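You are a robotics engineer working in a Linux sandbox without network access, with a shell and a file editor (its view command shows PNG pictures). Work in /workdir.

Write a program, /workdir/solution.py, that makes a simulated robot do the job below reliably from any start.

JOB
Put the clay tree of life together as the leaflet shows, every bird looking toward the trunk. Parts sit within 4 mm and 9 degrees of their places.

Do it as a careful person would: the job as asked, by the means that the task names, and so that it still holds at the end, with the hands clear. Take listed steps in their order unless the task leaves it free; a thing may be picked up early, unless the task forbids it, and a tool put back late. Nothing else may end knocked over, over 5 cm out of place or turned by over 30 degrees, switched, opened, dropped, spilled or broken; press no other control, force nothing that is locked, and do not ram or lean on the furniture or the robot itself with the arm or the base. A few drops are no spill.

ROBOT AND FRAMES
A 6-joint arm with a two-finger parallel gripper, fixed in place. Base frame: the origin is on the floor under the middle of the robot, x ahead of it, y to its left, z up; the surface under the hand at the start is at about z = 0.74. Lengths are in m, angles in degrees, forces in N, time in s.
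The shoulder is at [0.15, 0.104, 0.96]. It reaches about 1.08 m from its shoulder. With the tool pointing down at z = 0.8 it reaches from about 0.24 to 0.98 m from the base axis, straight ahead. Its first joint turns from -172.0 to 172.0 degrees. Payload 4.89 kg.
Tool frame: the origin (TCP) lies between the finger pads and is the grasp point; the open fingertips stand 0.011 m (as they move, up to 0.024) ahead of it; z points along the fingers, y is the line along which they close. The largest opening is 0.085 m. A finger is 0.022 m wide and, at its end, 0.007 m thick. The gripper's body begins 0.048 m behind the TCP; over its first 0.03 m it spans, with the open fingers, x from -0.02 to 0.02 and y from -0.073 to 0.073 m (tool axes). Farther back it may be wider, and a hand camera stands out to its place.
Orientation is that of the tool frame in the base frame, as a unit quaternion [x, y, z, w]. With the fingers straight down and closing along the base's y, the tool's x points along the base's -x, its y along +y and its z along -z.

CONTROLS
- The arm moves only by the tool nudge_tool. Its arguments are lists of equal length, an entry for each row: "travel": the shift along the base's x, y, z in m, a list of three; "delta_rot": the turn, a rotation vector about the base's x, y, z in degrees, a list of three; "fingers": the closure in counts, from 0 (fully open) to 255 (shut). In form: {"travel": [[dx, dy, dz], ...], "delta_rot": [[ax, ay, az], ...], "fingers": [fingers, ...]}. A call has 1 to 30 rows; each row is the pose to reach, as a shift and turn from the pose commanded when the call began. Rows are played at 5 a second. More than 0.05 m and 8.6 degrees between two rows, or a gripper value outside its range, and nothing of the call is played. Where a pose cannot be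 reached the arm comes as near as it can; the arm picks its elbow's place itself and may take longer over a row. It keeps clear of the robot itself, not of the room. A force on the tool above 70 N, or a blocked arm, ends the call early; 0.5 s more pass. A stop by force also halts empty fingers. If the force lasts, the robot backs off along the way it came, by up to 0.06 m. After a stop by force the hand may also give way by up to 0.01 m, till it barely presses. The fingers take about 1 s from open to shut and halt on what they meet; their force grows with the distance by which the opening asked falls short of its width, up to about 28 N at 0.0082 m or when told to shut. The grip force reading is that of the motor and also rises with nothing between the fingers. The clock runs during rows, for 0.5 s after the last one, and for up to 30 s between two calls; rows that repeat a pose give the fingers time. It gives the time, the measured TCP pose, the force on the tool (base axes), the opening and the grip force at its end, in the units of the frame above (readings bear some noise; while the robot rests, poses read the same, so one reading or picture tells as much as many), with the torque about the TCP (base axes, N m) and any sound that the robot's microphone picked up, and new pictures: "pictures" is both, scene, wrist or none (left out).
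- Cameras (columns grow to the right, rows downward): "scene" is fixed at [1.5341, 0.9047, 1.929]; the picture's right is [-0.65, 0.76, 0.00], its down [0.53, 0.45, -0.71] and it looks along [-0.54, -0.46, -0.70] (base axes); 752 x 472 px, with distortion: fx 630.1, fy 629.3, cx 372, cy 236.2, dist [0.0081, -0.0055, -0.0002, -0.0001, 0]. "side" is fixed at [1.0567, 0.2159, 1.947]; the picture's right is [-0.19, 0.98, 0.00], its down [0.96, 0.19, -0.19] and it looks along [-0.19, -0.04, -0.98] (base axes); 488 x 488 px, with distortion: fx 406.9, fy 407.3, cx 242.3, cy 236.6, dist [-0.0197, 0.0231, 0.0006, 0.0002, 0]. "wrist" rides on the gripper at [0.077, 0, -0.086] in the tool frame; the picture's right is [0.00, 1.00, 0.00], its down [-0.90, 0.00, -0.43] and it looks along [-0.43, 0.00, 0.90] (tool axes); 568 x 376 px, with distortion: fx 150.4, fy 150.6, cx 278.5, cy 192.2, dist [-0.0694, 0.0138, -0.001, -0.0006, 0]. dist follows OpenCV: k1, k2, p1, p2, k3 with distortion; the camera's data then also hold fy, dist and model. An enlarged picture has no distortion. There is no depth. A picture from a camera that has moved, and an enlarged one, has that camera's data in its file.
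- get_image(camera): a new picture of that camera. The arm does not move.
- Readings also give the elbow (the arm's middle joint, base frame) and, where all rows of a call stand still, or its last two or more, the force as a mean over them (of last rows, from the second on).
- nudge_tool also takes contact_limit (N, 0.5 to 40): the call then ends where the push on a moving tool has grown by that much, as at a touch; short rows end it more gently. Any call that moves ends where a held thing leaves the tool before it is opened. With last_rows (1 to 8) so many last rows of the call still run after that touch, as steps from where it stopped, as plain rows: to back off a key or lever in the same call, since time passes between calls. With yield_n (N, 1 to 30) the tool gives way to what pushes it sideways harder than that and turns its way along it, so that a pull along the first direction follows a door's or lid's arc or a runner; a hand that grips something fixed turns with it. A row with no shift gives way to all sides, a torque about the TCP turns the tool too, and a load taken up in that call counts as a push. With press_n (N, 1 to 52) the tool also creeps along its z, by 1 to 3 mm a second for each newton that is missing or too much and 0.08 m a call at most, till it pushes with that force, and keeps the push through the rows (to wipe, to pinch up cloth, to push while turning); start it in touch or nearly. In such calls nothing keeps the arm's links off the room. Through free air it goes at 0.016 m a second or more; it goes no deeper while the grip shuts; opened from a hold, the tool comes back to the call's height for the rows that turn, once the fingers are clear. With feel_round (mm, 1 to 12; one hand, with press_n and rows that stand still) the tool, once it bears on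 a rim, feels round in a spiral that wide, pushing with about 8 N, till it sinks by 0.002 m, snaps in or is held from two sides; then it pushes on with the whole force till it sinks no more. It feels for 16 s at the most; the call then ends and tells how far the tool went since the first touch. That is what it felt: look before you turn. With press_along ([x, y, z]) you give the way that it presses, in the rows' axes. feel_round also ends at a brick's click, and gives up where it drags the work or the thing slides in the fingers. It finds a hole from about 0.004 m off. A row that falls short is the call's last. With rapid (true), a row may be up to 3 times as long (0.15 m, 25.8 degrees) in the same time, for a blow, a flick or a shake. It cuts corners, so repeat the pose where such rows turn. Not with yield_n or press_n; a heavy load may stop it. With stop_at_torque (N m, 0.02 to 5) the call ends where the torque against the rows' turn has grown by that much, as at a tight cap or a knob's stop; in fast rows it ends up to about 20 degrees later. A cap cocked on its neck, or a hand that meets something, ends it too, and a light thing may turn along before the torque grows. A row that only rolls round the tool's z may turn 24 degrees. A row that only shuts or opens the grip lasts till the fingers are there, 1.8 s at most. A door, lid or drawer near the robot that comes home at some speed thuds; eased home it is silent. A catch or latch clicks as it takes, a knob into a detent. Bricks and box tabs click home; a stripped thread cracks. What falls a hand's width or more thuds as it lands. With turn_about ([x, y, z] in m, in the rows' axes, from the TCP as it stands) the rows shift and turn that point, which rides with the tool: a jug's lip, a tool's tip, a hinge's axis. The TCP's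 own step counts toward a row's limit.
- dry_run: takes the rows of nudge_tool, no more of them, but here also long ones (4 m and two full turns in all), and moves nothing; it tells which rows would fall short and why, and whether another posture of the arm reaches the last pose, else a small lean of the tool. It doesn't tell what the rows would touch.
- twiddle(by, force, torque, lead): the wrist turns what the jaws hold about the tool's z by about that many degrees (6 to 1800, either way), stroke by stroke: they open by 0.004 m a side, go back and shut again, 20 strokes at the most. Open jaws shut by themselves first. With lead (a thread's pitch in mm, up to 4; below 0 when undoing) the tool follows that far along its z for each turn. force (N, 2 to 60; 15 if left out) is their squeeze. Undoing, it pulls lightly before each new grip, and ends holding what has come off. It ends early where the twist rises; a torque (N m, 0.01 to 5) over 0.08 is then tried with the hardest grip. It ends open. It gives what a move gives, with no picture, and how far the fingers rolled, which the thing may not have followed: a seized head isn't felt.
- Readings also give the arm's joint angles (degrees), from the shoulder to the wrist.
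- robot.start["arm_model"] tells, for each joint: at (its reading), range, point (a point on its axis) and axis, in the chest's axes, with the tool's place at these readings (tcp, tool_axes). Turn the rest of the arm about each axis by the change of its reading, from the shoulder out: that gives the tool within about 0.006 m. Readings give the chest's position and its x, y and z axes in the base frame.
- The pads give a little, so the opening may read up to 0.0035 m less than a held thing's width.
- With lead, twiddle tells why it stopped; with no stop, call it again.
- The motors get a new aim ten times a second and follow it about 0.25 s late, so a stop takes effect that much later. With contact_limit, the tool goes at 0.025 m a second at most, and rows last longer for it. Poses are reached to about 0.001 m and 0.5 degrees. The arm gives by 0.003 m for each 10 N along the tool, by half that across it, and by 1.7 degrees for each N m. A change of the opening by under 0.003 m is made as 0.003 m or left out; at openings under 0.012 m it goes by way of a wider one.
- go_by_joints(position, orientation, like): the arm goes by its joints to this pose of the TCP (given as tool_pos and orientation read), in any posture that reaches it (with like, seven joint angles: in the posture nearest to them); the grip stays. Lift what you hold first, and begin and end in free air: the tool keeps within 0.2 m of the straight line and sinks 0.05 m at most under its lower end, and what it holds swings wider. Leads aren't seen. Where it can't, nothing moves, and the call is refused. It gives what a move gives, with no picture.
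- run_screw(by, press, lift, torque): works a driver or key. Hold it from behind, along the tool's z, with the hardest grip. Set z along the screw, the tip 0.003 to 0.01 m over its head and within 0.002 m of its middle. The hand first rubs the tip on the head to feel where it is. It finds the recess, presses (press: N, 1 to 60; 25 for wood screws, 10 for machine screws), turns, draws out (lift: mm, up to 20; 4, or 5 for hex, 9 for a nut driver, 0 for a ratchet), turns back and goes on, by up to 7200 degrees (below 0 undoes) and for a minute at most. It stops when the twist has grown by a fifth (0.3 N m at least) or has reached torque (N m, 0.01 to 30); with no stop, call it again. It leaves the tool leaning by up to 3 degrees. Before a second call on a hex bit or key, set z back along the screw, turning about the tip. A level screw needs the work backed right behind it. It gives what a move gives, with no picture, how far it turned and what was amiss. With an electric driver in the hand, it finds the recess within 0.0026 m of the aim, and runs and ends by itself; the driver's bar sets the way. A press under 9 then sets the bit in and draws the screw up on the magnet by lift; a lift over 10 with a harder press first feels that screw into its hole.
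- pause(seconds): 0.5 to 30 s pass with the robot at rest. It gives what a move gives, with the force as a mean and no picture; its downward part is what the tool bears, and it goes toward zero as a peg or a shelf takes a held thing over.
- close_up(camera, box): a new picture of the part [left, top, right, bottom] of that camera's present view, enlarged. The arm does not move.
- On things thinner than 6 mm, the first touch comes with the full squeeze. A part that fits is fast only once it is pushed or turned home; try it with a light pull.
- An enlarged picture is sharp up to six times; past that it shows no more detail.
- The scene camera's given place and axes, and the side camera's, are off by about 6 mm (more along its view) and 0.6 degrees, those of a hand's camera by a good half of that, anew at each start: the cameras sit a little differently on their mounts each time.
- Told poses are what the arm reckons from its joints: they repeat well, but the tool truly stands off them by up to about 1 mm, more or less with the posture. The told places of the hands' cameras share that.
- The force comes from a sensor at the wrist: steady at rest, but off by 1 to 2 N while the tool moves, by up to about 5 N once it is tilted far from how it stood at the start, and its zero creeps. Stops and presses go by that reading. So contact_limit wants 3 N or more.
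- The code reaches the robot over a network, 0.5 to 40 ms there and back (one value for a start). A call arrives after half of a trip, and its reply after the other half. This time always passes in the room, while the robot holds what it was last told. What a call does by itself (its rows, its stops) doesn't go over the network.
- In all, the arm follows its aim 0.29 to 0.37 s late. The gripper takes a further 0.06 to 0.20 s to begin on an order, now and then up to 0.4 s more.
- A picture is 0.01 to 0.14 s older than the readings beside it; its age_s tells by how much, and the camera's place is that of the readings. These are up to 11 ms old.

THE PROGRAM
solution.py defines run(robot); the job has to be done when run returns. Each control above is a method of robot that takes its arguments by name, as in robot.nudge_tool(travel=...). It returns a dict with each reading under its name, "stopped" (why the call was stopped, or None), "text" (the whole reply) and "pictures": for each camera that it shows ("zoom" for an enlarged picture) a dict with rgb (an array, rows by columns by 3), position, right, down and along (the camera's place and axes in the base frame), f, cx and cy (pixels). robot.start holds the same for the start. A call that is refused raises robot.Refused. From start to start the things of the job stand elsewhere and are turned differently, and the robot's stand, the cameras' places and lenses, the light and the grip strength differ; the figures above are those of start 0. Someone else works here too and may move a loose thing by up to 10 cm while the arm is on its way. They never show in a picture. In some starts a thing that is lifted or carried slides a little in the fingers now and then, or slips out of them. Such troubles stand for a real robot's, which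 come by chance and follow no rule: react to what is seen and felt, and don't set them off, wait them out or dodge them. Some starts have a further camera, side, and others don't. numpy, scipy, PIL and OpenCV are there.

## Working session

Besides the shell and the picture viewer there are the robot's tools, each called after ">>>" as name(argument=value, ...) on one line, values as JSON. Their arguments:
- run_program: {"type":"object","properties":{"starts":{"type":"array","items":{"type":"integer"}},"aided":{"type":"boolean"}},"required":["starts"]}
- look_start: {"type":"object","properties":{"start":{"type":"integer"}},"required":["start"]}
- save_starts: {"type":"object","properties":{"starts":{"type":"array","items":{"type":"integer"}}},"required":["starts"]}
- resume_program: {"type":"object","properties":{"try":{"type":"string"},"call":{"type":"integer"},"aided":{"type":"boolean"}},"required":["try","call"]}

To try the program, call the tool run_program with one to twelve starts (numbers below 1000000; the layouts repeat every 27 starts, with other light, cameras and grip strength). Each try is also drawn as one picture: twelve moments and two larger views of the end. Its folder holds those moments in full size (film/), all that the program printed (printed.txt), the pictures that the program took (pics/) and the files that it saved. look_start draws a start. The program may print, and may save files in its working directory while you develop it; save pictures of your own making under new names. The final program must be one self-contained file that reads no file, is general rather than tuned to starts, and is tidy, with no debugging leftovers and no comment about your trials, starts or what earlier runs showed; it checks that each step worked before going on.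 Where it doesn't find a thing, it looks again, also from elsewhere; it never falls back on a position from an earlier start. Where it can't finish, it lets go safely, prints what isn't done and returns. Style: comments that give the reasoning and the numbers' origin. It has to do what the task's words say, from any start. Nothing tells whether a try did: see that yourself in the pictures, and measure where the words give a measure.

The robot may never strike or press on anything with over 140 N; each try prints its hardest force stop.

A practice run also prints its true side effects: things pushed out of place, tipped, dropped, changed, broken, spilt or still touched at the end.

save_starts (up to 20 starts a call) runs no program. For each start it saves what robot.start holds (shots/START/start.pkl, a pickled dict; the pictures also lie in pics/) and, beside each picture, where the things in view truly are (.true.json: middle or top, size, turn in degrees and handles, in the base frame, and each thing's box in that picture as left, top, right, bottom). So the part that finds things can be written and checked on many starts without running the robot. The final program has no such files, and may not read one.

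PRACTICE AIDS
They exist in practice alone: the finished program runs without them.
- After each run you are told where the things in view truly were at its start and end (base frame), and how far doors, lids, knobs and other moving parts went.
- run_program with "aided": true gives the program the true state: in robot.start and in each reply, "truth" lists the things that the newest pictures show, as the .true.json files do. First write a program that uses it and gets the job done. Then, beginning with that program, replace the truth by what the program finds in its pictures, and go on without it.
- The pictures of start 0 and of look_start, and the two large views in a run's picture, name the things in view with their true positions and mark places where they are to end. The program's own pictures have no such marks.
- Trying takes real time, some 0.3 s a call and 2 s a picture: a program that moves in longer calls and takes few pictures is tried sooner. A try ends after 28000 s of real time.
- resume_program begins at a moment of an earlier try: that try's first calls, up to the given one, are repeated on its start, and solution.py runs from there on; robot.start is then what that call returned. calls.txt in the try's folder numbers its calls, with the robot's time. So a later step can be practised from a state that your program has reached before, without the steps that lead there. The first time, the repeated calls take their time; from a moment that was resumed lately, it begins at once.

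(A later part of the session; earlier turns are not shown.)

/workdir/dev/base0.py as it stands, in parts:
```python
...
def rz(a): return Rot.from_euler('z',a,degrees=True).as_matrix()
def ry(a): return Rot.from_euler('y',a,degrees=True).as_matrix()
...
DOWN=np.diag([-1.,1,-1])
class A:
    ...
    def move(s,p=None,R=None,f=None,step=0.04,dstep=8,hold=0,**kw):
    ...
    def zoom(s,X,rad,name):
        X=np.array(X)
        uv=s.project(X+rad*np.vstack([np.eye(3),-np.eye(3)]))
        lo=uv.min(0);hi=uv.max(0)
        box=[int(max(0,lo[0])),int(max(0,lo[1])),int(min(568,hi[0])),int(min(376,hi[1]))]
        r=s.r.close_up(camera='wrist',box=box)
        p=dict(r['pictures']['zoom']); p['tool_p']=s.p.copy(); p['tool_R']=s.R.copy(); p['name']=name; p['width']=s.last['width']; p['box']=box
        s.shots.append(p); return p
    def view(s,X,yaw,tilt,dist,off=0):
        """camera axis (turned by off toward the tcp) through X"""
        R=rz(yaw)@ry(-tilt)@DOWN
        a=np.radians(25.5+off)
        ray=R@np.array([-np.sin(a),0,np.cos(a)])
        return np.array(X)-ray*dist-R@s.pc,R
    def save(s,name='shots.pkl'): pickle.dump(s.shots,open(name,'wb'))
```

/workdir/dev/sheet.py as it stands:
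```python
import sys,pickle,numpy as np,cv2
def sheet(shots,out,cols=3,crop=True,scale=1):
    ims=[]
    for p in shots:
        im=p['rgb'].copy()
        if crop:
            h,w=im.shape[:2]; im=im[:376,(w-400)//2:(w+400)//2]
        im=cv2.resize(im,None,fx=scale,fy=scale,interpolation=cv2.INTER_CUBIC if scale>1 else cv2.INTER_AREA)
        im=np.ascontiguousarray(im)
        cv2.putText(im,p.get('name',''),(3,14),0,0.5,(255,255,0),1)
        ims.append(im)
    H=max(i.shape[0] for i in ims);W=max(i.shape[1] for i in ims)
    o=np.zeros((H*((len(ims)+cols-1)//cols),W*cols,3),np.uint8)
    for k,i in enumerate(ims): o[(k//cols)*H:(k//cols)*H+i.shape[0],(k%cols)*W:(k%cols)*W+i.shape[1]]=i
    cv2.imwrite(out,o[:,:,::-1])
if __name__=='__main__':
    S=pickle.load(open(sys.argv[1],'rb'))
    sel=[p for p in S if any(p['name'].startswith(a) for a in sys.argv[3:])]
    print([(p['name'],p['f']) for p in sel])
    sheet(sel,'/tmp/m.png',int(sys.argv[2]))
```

View /tmp/m.png

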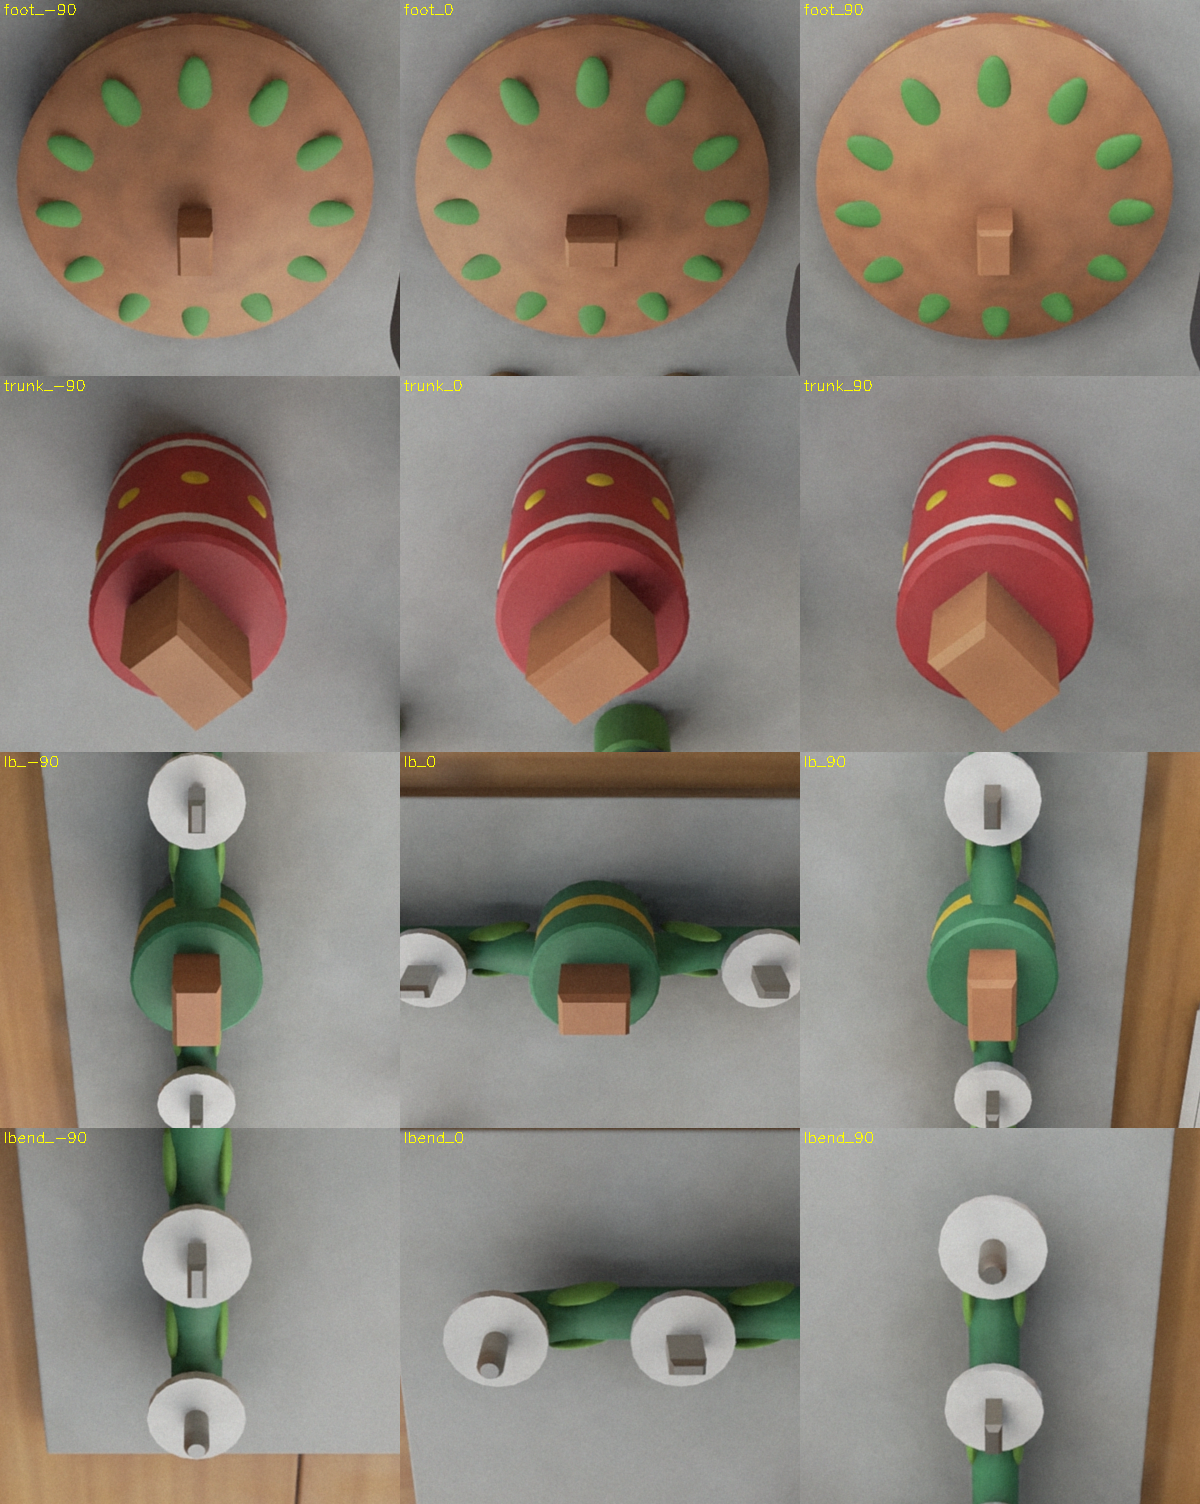

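```bash
cd /workdir; python3 dev/sheet.py runs/003_start0/shots.pkl 3 flower bird cup candle sun
```

```text
[('flower_-90', 1377.2), ('flower_0', 1377.2), ('flower_90', 1377.2), ('bird_-90', 1344.8), ('bird_0', 1377.2), ('bird_90', 1344.8), ('cup_-90', 1377.2), ('cup_0', 1344.8), ('cup_90', 1344.8), ('candle_-90', 1005.3), ('candle_0', 1023.4), ('candle_90', 1023.4), ('sun_-90', 779.9), ('sun_0', 779.9), ('sun_90', 779.9)]
```

View /tmp/m.png

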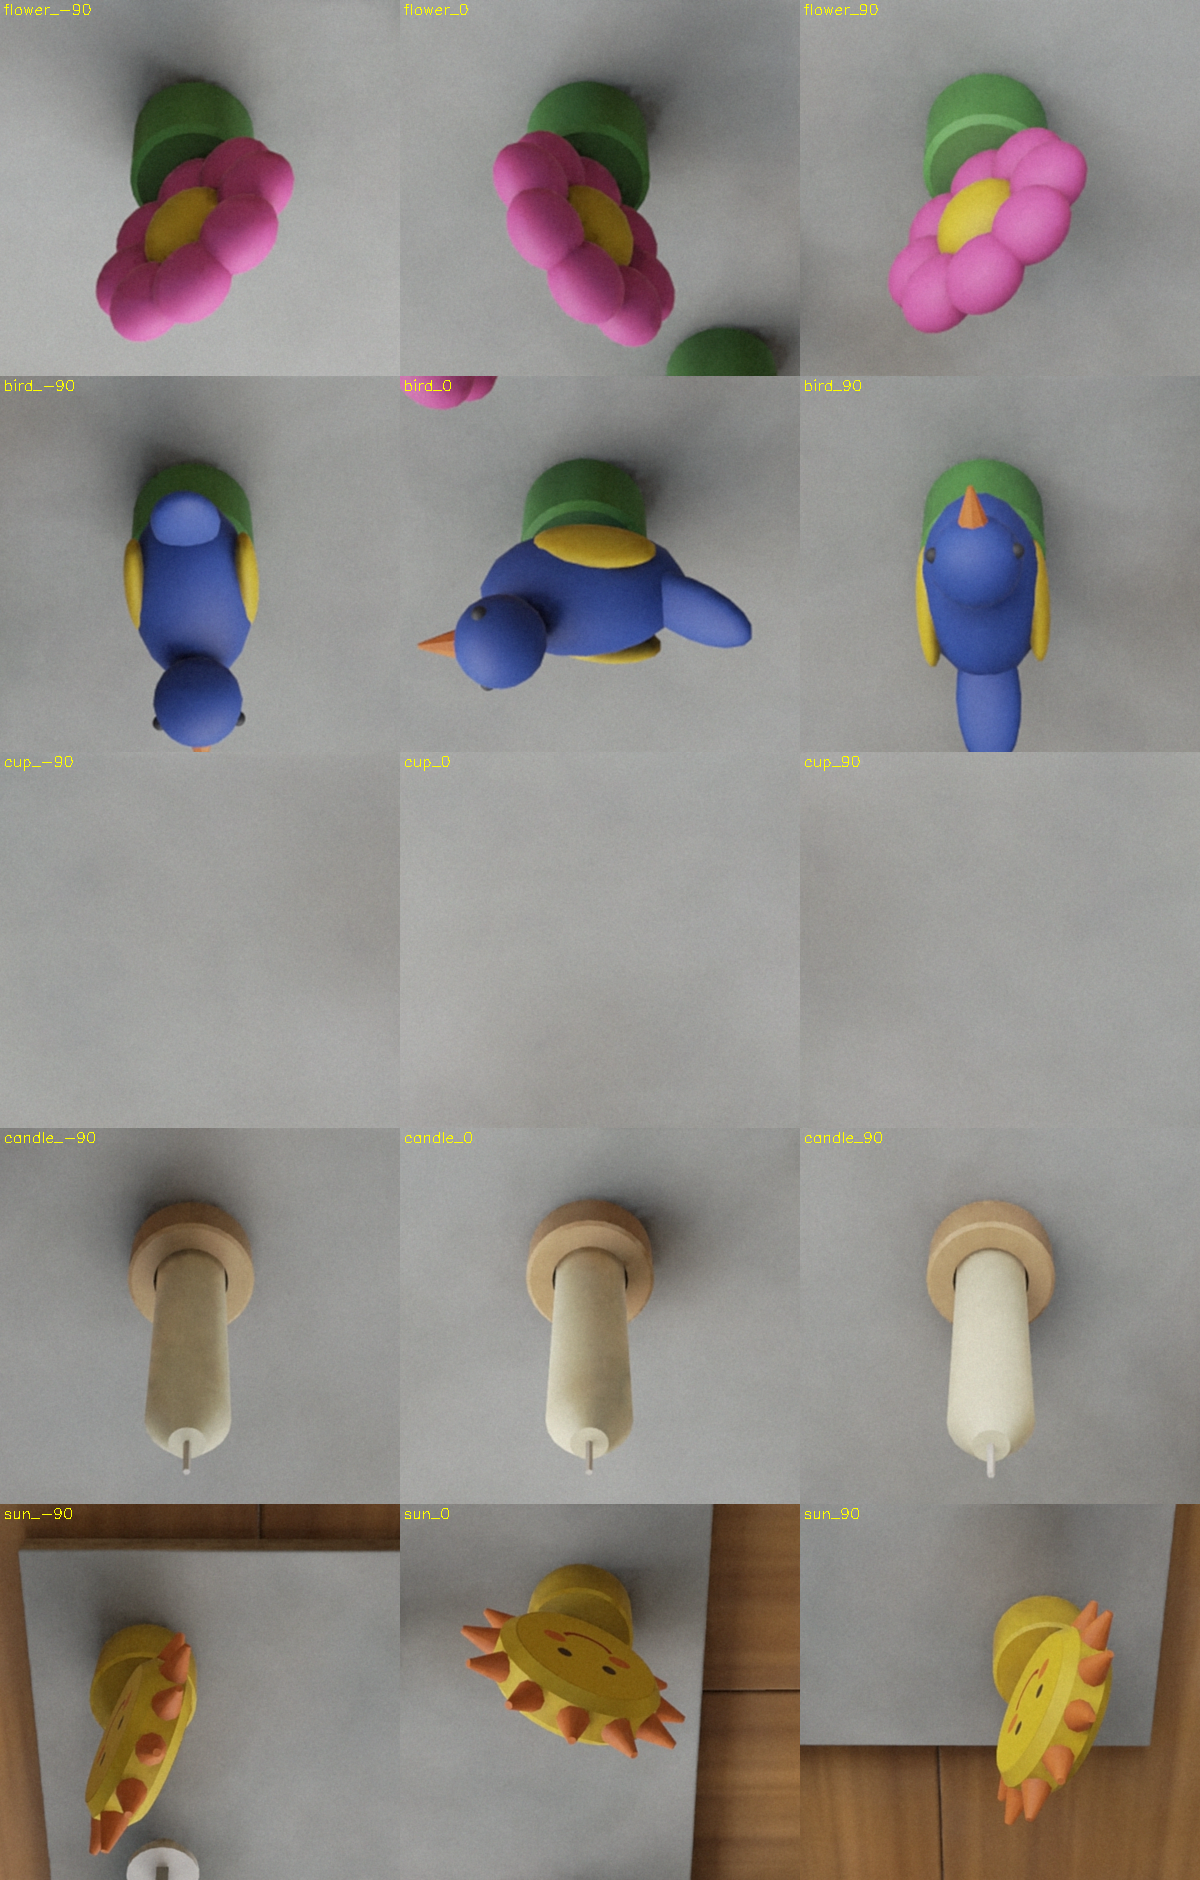

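```bash
cd /workdir/dev; cat > ik_test.py <<'E'
import numpy as np,pickle
from scipy.spatial.transform import Rotation as Rot
for s in (0,3,11):
    m=pickle.load(open(f'../shots/{s}/start.pkl','rb'))['arm_model']
    P=np.array(m['point']);Ax=np.array(m['axis']);tcp=np.array(m['tcp'])
    n=Ax[1]
    print([round(float((P[i]-P[0])@n),4) for i in range(7)], (tcp-P[0])@n)
    pl=lambda v: v-n*(v@n)
    print(np.linalg.norm(pl(P[3]-P[1])),np.linalg.norm(pl(P[4]-P[3])),(P[6]-P[5])@Ax[5],(tcp-P[5])@Ax[6],m['at'],m['range'])
E
python3 ik_test.py
cat > base1.py <<'E'
def ik(p,R):
    z=R[:,2]; W=p-0.242*z-np.array([0.06,0,0.96])
    q1=np.arctan2(W[1],W[0])-np.arcsin(0.134/np.hypot(W[0],W[1]))
    n=np.array([-np.sin(q1),np.cos(q1),0]); e=np.array([np.cos(q1),np.sin(q1),0])
    a=np.cross(z,n); a/=np.linalg.norm(a)
    V=W-0.1*a; r,h=V@e,V[2]; d=np.hypot(r,h)
    c=(d*d-0.425**2-0.392**2)/(2*0.425*0.392)
    q3=np.arccos(np.clip(c,-1,1))
    q2=np.arctan2(r,h)-np.arctan2(0.392*np.sin(q3),0.425+0.392*np.cos(q3))
    q7=np.arctan2(R[:,1]@a,-R[:,0]@a)
    return np.degrees([q1,q2,q3,q7]),c
def split(R):
    z=R[:,2]; ax=np.cross([0,0,-1.],z); s=np.linalg.norm(ax)
    t=ax/s*np.arctan2(s,-z[2]) if s>1e-9 else np.zeros(3)
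    Y=Rot.from_rotvec(-t).as_matrix()@R@DOWN
    return t,np.degrees(np.arctan2(Y[1,0],Y[0,0]))
def join(t,y): return Rot.from_rotvec(t).as_matrix()@rz(y)@DOWN
def go(a,p,R,**kw):
    p=np.array(p,float)
    q,c=ik(p,R)
    if c>0.85 or q[1]>66 or abs(q[3])>172: print('skip',np.round(q),c); return None
    t0,y0=split(a.R);t1,y1=split(R); q0=ik(a.p,a.R)[0]
    want=(q[0]-q[3])-(q0[0]-a.last['joint angles'][6])
    dy=y1-y0; dy+=360*round((want-dy)/360)
    n=int(abs(dy)//150)+1; p0=a.p.copy()
    for i in range(1,n+1):
        k=i/n
        r=a.move(p0+(p-p0)*k,join(t0+(t1-t0)*k,y0+dy*k),**kw)
        if r['stopped']: print('STOP',r['stopped'])
    return r
def fixed_zoom(a,cam,X,rad,name):
    w=a.r.start['pictures'][cam]
    Rc=np.array([w['right'],w['down'],w['along']]).T
    c=(np.array(X)-w['position'])@Rc
    u=w['f']*c[0]/c[2]+w['cx'];v=w['fy']*c[1]/c[2]+w['cy'];r=w['f']*rad/c[2]
    H,W=w['rgb'].shape[:2]
    box=[int(max(0,u-r)),int(max(0,v-r)),int(min(W,u+r)),int(min(H,v+r))]
    try: p=dict(a.r.close_up(camera=cam,box=box)['pictures']['zoom'])
    except Exception as e: print(name,box,e); return
    p['tool_p']=a.p.copy(); p['tool_R']=a.R.copy(); p['name']=name; p['width']=a.last['width']; p['box']=box
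    a.shots.append(p)
E
cat > ex2.py <<'E'
def run(robot):
    a=A(robot)
    foot=np.array([0.635,0.123,0.785])
    go(a,[0.66,-0.1,1.1],DOWN)
    for yaw,tilt,dist in [(0,0,.22),(-70,0,.2),(-140,0,.22),(-140,20,.24),(-70,-25,.24),(70,-25,.24),(70,25,.26),(140,0,.2),(140,-25,.3),(70,0,.35)]:
        p,R=a.view(foot,yaw,tilt,dist,5)
        r=go(a,p,R,hold=1)
        if r: print(np.round(ik(a.p,a.R)[0],1),r['joint angles']); a.zoom(foot,0.08,f'foot_{yaw}_{tilt}')
    T=dict(lb=([0.55,-0.131,0.775],0.07),lbend=([0.55,-0.24,0.775],0.05),bird=([0.62,-0.219,0.772],0.03),flower=([0.769,-0.206,0.774],0.03),cup=([0.783,-0.131,0.767],0.03),
      candle=([0.76,0.076,0.785],0.04),trunk=([0.68,0.292,0.783],0.04),tall=([0.609,0.378,0.791],0.05),sun=([0.715,0.43,0.79],0.055),sb=([0.557,0.349,0.775],0.11))
    for n,(X,rad) in T.items():
        # low views: the object well to the side of the camera
        for az in (0,60,120,180,240,300):
            X=np.array(X)
            u=np.array([np.cos(np.radians(az)),np.sin(np.radians(az)),0])
            C=X+0.22*u+[0,0,0.18]
            if X[1]>0 and C[0]<0.55: continue
            R=rz(az+90 if abs((az+90+180)%360-180)<=90 else az-90)@DOWN
            p=C-R@a.pc
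            if not go(a,p,R,hold=1): continue
            try: a.zoom(X,rad,f'{n}_{az}')
            except Exception as e: print(e)
        fixed_zoom(a,'scene',X,max(rad,0.05),n+'_scene')
    go(a,[0.7,0.1,1.15],DOWN)
    for y in (-0.15,0.1,0.35): a.zoom([0.65,y,0.76],0.2,f'over_{y}')
    a.zoom([0.4,0.15,0.86],0.25,'leaf')
    fixed_zoom(a,'scene',[0.4,0.15,0.86],0.25,'leaf_scene')
    a.save()
E
cat base0.py base1.py ex2.py > ../solution.py
```

```text
[0.0, 0.138, 0.138, 0.007, 0.007, 0.134, 0.1339] 0.13389639999999997
0.4250384887955523 0.3920554169629236 -0.09997191999999999 0.24206106000000002 [-40.87, 7.09, 0.0, 94.42, 101.54, 90.02, -40.9] [[-170.0, 170.0], [-95.0, 112.0], [0.0, 0.0], [2.0, 164.0], [-66.0, 273.0], [-170.0, 170.0], [-175.0, 175.0]]
[0.0, 0.138, 0.138, 0.007, 0.0069, 0.134, 0.134] 0.13402455000000002
0.4250119687245965 0.39202225548719477 -0.10001419000000002 0.24201307999999996 [16.48, -0.42, 0.0, 107.98, 107.45, 89.98, 16.38] [[-170.0, 170.0], [-95.0, 112.0], [0.0, 0.0], [2.0, 164.0], [-66.0, 273.0], [-170.0, 170.0], [-175.0, 175.0]]
[0.0, 0.138, 0.138, 0.007, 0.007, 0.134, 0.1341] 0.13409307999999998
0.4249545314172768 0.3919613995831222 -0.09988353999999998 0.24207546000000002 [65.77, -1.55, 0.0, 98.34, 96.78, 89.97, 65.74] [[-170.0, 170.0], [-95.0, 112.0], [0.0, 0.0], [2.0, 164.0], [-66.0, 273.0], [-170.0, 170.0], [-175.0, 175.0]]
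```

>>> run_program(starts=[1])

```text
start 1: the program ran to its end; ended at 137 s after 109 calls; force stops 0; side effects: none; picture: runs/004_start1/film.png
truly, at the start (base frame, m): tree foot middle [0.635, 0.123, 0.781], turned 89.0 degrees; short trunk piece middle [0.68, 0.292, 0.783], turned -60.0 degrees; long bough middle [0.55, -0.131, 0.775], turned 89.0 degrees; clay flower middle [0.829, 0.028, 0.774], turned -77.0 degrees; clay bird middle [0.791, -0.022, 0.772], turned 97.0 degrees; candle cup middle [0.783, -0.131, 0.767], turned 104.0 degrees; short candle middle [0.76, 0.076, 0.785], turned 89.0 degrees; clay flower middle [0.769, -0.206, 0.774], turned -120.0 degrees; clay bird middle [0.62, -0.219, 0.772], turned 31.0 degrees; candle cup middle [0.632, 0.0, 0.767], turned -78.0 degrees; short candle middle [0.761, 0.166, 0.785], turned 89.0 degrees; tall trunk piece middle [0.609, 0.378, 0.791], turned 168.0 degrees; short bough middle [0.557, 0.349, 0.775], turned 89.0 degrees; clay flower middle [0.784, 0.342, 0.774], turned 125.0 degrees; clay bird middle [0.532, 0.183, 0.772], turned 1.0 degrees; clay flower middle [0.773, 0.413, 0.774], turned 157.0 degrees
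truly, at the end (base frame, m): tree foot middle [0.635, 0.123, 0.781], turned 89.0 degrees; short trunk piece middle [0.68, 0.292, 0.783], turned -60.0 degrees; long bough middle [0.55, -0.131, 0.775], turned 89.0 degrees; clay flower middle [0.829, 0.028, 0.774], turned -77.0 degrees; clay bird middle [0.791, -0.022, 0.772], turned 97.0 degrees; candle cup middle [0.783, -0.131, 0.767], turned 104.0 degrees; short candle middle [0.76, 0.076, 0.785], turned 89.0 degrees; clay flower middle [0.769, -0.206, 0.774], turned -120.0 degrees; clay bird middle [0.62, -0.219, 0.772], turned 31.0 degrees; candle cup middle [0.632, 0.0, 0.767], turned -78.0 degrees; short candle middle [0.761, 0.166, 0.785], turned 89.0 degrees; tall trunk piece middle [0.609, 0.378, 0.791], turned 168.0 degrees; short bough middle [0.557, 0.349, 0.775], turned 89.0 degrees; clay flower middle [0.784, 0.342, 0.774], turned 125.0 degrees; clay bird middle [0.532, 0.183, 0.772], turned 1.0 degrees; clay flower middle [0.773, 0.413, 0.774], turned 157.0 degrees
[ -1.1  16.8 110.   -1. ] [-1.1, 16.8, 0.0, 110.0, 126.8, 90.0, -1.0]
[  1.4  22.2 105.8  71.3] [1.4, 22.2, 0.0, 105.8, 128.3, 90.4, 71.3]
[  0.8  24.5  98.9 140.6] [0.8, 24.5, 0.0, 98.9, 123.6, 89.6, 140.7]
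[  7.7  39.3  73.  149.6] [7.7, 39.3, 0.0, 73.0, 95.3, 100.6, 149.5]
[-11.   22.7  97.4  56.1] [-11.0, 22.7, 0.0, 97.3, 106.4, 68.6, 56.2]
[  8.6  27.1  90.8 -59.1] [8.7, 27.2, 0.0, 90.7, 105.6, 111.6, -59.0]
[-23.7  13.7 118.6 -93.8] [-23.7, 13.7, 0.0, 118.6, 130.4, 65.1, -93.9]
[  -2.6   24.   102.6 -142.9] [-2.6, 24.0, 0.0, 102.6, 126.6, 90.1, -143.0]
[   6.6   11.9  111.2 -136.3] [6.6, 11.9, 0.0, 111.2, 140.9, 108.0, -136.3]
[-11.6   7.6 103.2 -81.2] [-11.5, 7.6, 0.0, 103.2, 110.9, 89.7, -81.1]
skip [ -16.   80.    0. -106.] 1.1187927151391286
skip [-12.  65.  29.  18.] 0.8786354418174201
skip [-30.  80.   0. -60.] 1.207592241043742
skip [ -11.   80.    0. -101.] 1.1459550265009932
skip [-7. 70. 21. 23.] 0.9328018489341606
skip [-26.  80.   0. -56.] 1.1397974917273601
skip [  1.  79.   0. -89.] 1.1025389924616473
skip [ 6. 73. 12. 36.] 0.9786766951776825
skip [ 15.  79.   0. -75.] 1.0259348346169233
skip [21. 79.  0. 51.] 1.0077253225867404
skip [ 22.  67.  23. -68.] 0.9184599103700845
skip [28. 69. 18. 58.] 0.9509729808408481
skip [ 22.  80.   0. -68.] 1.5185642018718666
skip [27. 80.  0. 57.] 1.5488785166146661
skip [39. 69. 18.  9.] 0.9493445184166928
```

```bash
cd /workdir; python3 - <<'E'
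import pickle,sys
sys.path.insert(0,'dev')
from sheet import sheet
S=pickle.load(open('runs/004_start1/shots.pkl','rb'))
print([p['name'] for p in S])
D={p['name']:p for p in S}
sheet([D[n] for n in 'bird_120 bird_300 bird_60 flower_120 flower_180 cup_180 trunk_60 tall_60 candle_120 sun_120 sun_180 lbend_180'.split() if n in D],'/tmp/m.png',4)
E
```

```text
['foot_0_0', 'foot_-70_0', 'foot_-140_0', 'foot_-140_20', 'foot_-70_-25', 'foot_70_-25', 'foot_70_25', 'foot_140_0', 'foot_140_-25', 'foot_70_0', 'lb_0', 'lb_60', 'lb_120', 'lb_180', 'lb_240', 'lb_300', 'lb_scene', 'lbend_0', 'lbend_60', 'lbend_120', 'lbend_180', 'lbend_240', 'lbend_300', 'lbend_scene', 'bird_0', 'bird_60', 'bird_120', 'bird_180', 'bird_240', 'bird_300', 'bird_scene', 'flower_120', 'flower_180', 'flower_240', 'flower_scene', 'cup_120', 'cup_180', 'cup_240', 'cup_scene', 'candle_120', 'candle_240', 'candle_300', 'candle_scene', 'trunk_120', 'trunk_240', 'trunk_300', 'trunk_scene', 'tall_300', 'tall_scene', 'sun_240', 'sun_300', 'sun_scene', 'sb_0', 'sb_60', 'sb_300', 'sb_scene', 'over_-0.15', 'over_0.1', 'over_0.35', 'leaf', 'leaf_scene']
```

View /tmp/m.png

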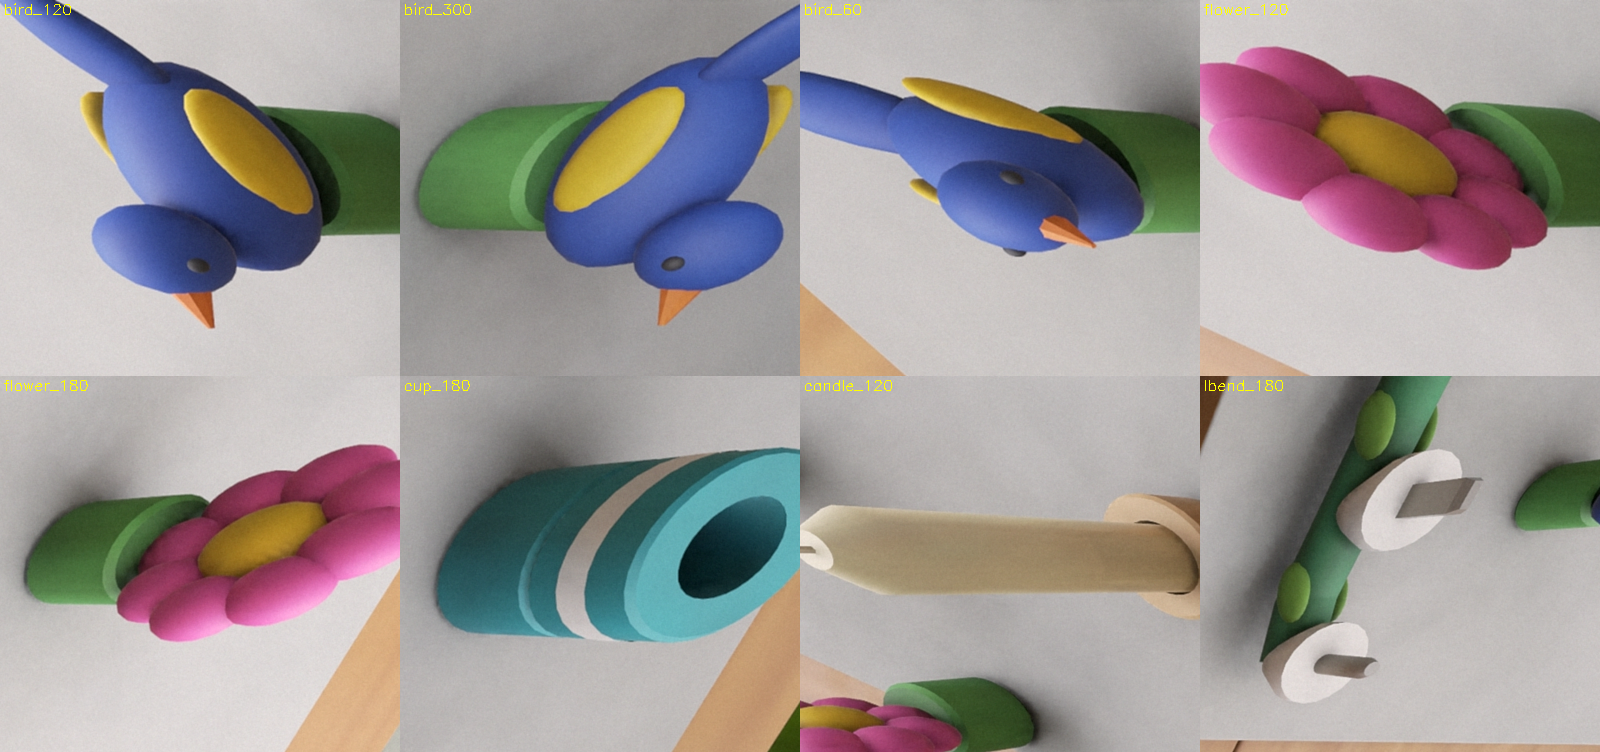

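```bash
cd /workdir/dev; cat > ex3.py <<'E'
def run(robot):
    a=A(robot)
    cam=robot.start['pictures']['scene']
    S=np.array([0.70,0.30,1.15])   # show place
    go(a,[0.66,-0.1,1.15],DOWN)
    # gripper pictures: side on, several openings
    u=cam['position']-S; az=np.degrees(np.arctan2(u[1],u[0])); el=np.degrees(np.arctan2(u[2],np.hypot(u[0],u[1])))
    print(az,el)
    Rface=rz(az)@ry(-el)@DOWN   # tool -x toward camera
    for f in (0,100,170,215,255):
        r=go(a,S,Rface,f=f,hold=6); print(f,r['width'],r['gripper_force'],r['joint angles'])
        fixed_zoom(a,'scene',a.p-0.06*a.R[:,2],0.11,f'gripA_{f}')
        a.zoom(a.p+0.01*a.R[:,2],0.06,f'gripW_{f}')
    r=go(a,S,Rface@rz(90),f=170,hold=6)
    fixed_zoom(a,'scene',a.p-0.06*a.R[:,2],0.11,f'gripB')
    r=go(a,S,Rface@rz(180),f=170,hold=6)
    fixed_zoom(a,'scene',a.p-0.06*a.R[:,2],0.11,f'gripC')
    go(a,S,DOWN)
    #name: xy, yaw, tip height over the board, opening counts
    T=dict(bird=([0.62,-0.219],31,0.006,130),flower=([0.769,-0.206],60,0.006,130),cup=([0.783,-0.131],0,0.010,100),candle=([0.76,0.076],0,0.04,130),
      trunk=([0.68,0.292],-60,0.049,130),lb=([0.55,-0.131],89,0.034,130))
    for n,(xy,yaw,h,f) in T.items():
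        R=rz(yaw)@DOWN
        P=np.array([xy[0],xy[1],0.752+h+0.0235])
        go(a,[xy[0],xy[1],1.1],R,f=f)
        go(a,P+[0,0,0.06],R,hold=1)
        a.zoom([xy[0],xy[1],0.78],0.045,n+'_pre')
        r=go(a,P,R,step=0.01,contact_limit=5); print(n,r['stopped'],r['width'],(a.p-P)*1000)
        a.zoom([xy[0],xy[1],0.78],0.045,n+'_open')
        r=a.move(f=255,hold=4); print(n,r['width'],r['gripper_force'],r['contact_force'],r['torque'],(a.p-P)*1000)
        a.zoom([xy[0],xy[1],0.78],0.045,n+'_shut')
        r=a.move(P+[0,0,0.04],R,step=0.005,hold=3); print(n,r['stopped'],r['width'],r['gripper_force'],r['contact_force'],r['torque'])
        a.zoom([xy[0],xy[1],0.82],0.045,n+'_held')
        go(a,[xy[0],xy[1],1.15],R)
        O=lambda: a.p+a.R[:,2]*(0.0235+h-0.02)
        go(a,S,Rface,hold=1); fixed_zoom(a,'scene',O(),0.045,n+'_front')
        go(a,S,Rface@rz(90),hold=1); fixed_zoom(a,'scene',O(),0.045 if n!='lb' else 0.15,n+'_side')
        r=go(a,S,rz(az)@ry(-el-75)@DOWN,hold=1)
        if r: fixed_zoom(a,'scene',O(),0.045,n+'_under'); print(r['joint angles'],r['stopped'])
        go(a,S,DOWN)
        go(a,[xy[0],xy[1],1.15],R)
        go(a,P+[0,0,0.02],R,hold=1)
        a.zoom([xy[0],xy[1],0.80],0.045,n+'_back')
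        r=go(a,P,R,step=0.001,contact_limit=4); print(n,'down',r['stopped'],r['contact_force'],(a.p-P)*1000)
        a.move(f=f,hold=3)
        go(a,[xy[0],xy[1],1.1],R)
    a.save()
E
cat base0.py base1.py ex3.py > ../solution.py
```

```text
(no output)
```

>>> run_program(starts=[1], aided=true)

```text
start 1: the program ran to its end; ended at 287 s after 159 calls; force stops 0; side effects: none; picture: runs/005_start1/film.png
truly, at the start (base frame, m): tree foot middle [0.635, 0.123, 0.781], turned 89.0 degrees; short trunk piece middle [0.68, 0.292, 0.783], turned -60.0 degrees; long bough middle [0.55, -0.131, 0.775], turned 89.0 degrees; clay flower middle [0.829, 0.028, 0.774], turned -77.0 degrees; clay bird middle [0.791, -0.022, 0.772], turned 97.0 degrees; candle cup middle [0.783, -0.131, 0.767], turned 104.0 degrees; short candle middle [0.76, 0.076, 0.785], turned 89.0 degrees; clay flower middle [0.769, -0.206, 0.774], turned -120.0 degrees; clay bird middle [0.62, -0.219, 0.772], turned 31.0 degrees; candle cup middle [0.632, 0.0, 0.767], turned -78.0 degrees; short candle middle [0.761, 0.166, 0.785], turned 89.0 degrees; tall trunk piece middle [0.609, 0.378, 0.791], turned 168.0 degrees; short bough middle [0.557, 0.349, 0.775], turned 89.0 degrees; clay flower middle [0.784, 0.342, 0.774], turned 125.0 degrees; clay bird middle [0.532, 0.183, 0.772], turned 1.0 degrees; clay flower middle [0.773, 0.413, 0.774], turned 157.0 degrees
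truly, at the end (base frame, m): tree foot middle [0.635, 0.123, 0.781], turned 89.0 degrees; short trunk piece middle [0.68, 0.292, 0.783], turned -60.0 degrees; long bough middle [0.55, -0.131, 0.775], turned 89.0 degrees; clay flower middle [0.829, 0.028, 0.774], turned -77.0 degrees; clay bird middle [0.791, -0.022, 0.772], turned 97.0 degrees; candle cup middle [0.783, -0.13, 0.767], turned 104.0 degrees; short candle middle [0.76, 0.076, 0.785], turned 89.0 degrees; clay flower middle [0.77, -0.205, 0.774], turned -120.0 degrees; clay bird middle [0.62, -0.22, 0.772], turned 31.0 degrees; candle cup middle [0.632, 0.0, 0.767], turned -78.0 degrees; short candle middle [0.761, 0.166, 0.785], turned 89.0 degrees; tall trunk piece middle [0.609, 0.378, 0.791], turned 168.0 degrees; short bough middle [0.557, 0.349, 0.775], turned 89.0 degrees; clay flower middle [0.784, 0.342, 0.774], turned 125.0 degrees; clay bird middle [0.532, 0.183, 0.772], turned 1.0 degrees; clay flower middle [0.773, 0.413, 0.774], turned 157.0 degrees
61.47805833340911 33.258426568985705
0 0.0851 0.0 [4.7, 14.5, 0.0, 83.2, 117.5, 62.6, -52.0]
100 0.0525 0.0 [4.8, 14.6, 0.0, 83.2, 117.6, 62.6, -51.9]
170 0.0285 0.0 [4.8, 14.6, 0.0, 83.2, 117.6, 62.6, -51.9]
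215 0.0131 0.1 [5.0, 14.7, 0.0, 82.8, 117.4, 63.2, -51.5]
255 0.0 24.7 [4.8, 14.6, 0.0, 83.3, 117.9, 62.7, -51.5]
bird None 0.0419 [ 0.2 -0.9 -0.2]
bird 0.0176 32.8 [-0.2, 0.2, 0.4] [-0.02, -0.03, 0.01] [ 0.3 -0.8  0. ]
bird None 0.0176 32.7 [0.6, -0.8, -0.3] [0.11, 0.09, -0.02]
[-3.9, 44.5, 0.0, 88.6, 261.6, 30.5, 34.5] None
bird down None [-0.3, 0.4, -0.4] [-0.1 -0.5  0.4]
flower None 0.0416 [-0.4 -0.4  0.1]
flower 0.0176 32.5 [0.1, -0.9, -0.1] [0.13, 0.0, -0.01] [-0.4 -0.3  0.1]
flower None 0.0176 32.5 [0.1, -0.3, -0.8] [0.04, 0.01, -0.01]
[-4.0, 44.4, 0.0, 88.6, 261.3, 30.2, 34.8] None
flower down None [0.3, -0.7, 0.0] [0.2 0.  0.1]
cup None 0.0515 [-0.3  0.2  0.2]
cup 0.0275 32.9 [0.3, 0.1, 0.1] [-0.02, 0.04, 0.0] [-0.1  0.9  0.3]
cup None 0.0275 32.8 [0.2, -0.1, 0.0] [0.02, 0.02, -0.03]
[-3.9, 44.1, 0.0, 89.1, 260.7, 30.4, 33.6] None
cup down None [-0.3, -0.2, -0.5] [-0.4  0.6  0.6]
candle None 0.0416 [-0.5  0.2 -0.2]
candle 0.0141 32.6 [-0.6, -0.3, -0.3] [0.04, -0.11, 0.01] [-0.5  0.2 -0.2]
candle None 0.0141 32.8 [-0.1, -0.1, -0.5] [0.02, -0.02, -0.01]
[-4.0, 44.5, 0.0, 88.6, 261.5, 30.1, 34.4] None
STOP stopped in row 13: the force on the tool changed by as much as was asked; the commanded pose now lies on the row's line, as far along as the tool got
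candle down stopped in row 13: the force on the tool changed by as much as was asked; the commanded pose now lies on the row's line, as far along as the tool got [-0.2, 0.5, -0.3] [-0.3  0.1 11.1]
trunk None 0.0416 [ 0.1 -0.4  0.7]
trunk 0.0122 33.4 [0.1, -0.3, -0.1] [0.05, -0.02, -0.01] [ 0.1 -0.4  0.7]
trunk None 0.0122 33.0 [0.1, 0.1, -1.3] [-0.03, 0.01, -0.03]
[-3.9, 44.6, 0.0, 88.5, 261.9, 30.5, 34.7] None
trunk down None [0.0, 0.1, 2.0] [ 0.2 -0.4  0.6]
lb None 0.0419 [ 0.   0.  -0.4]
lb 0.0122 33.0 [-0.5, -0.5, 0.1] [-0.09, -0.16, -0.02] [ 0.  -0.1 -0.2]
lb None 0.0122 32.6 [-0.5, -0.3, -2.1] [0.04, -0.08, -0.03]
[-3.8, 44.7, 0.0, 88.3, 261.6, 30.5, 34.6] None
lb down None [-0.1, 0.0, -1.4] [ 0.1 -0.1  0. ]
```

```bash
cd /workdir; python3 - <<'E'
import pickle,sys
sys.path.insert(0,'dev')
from sheet import sheet
S=pickle.load(open('runs/005_start1/shots.pkl','rb'))
D={p['name']:p for p in S}
import numpy as np
def c(p):
    p=dict(p); im=p['rgb']; h,w=im.shape[:2]; p['rgb']=im[:, (w-h)//2:(w+h)//2]; return p
sheet([c(D[n]) for n in 'gripA_0 gripA_170 gripA_215 gripB gripC gripW_170'.split() if n in D],'/tmp/m.png',3,crop=False)
sheet([c(D[n]) for n in 'bird_held flower_held cup_held candle_held bird_under flower_under cup_under candle_under trunk_held lb_held trunk_under lb_under'.split() if n in D],'/tmp/m2.png',4,crop=False,scale=0.85)
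E
```

```text
(no output)
```

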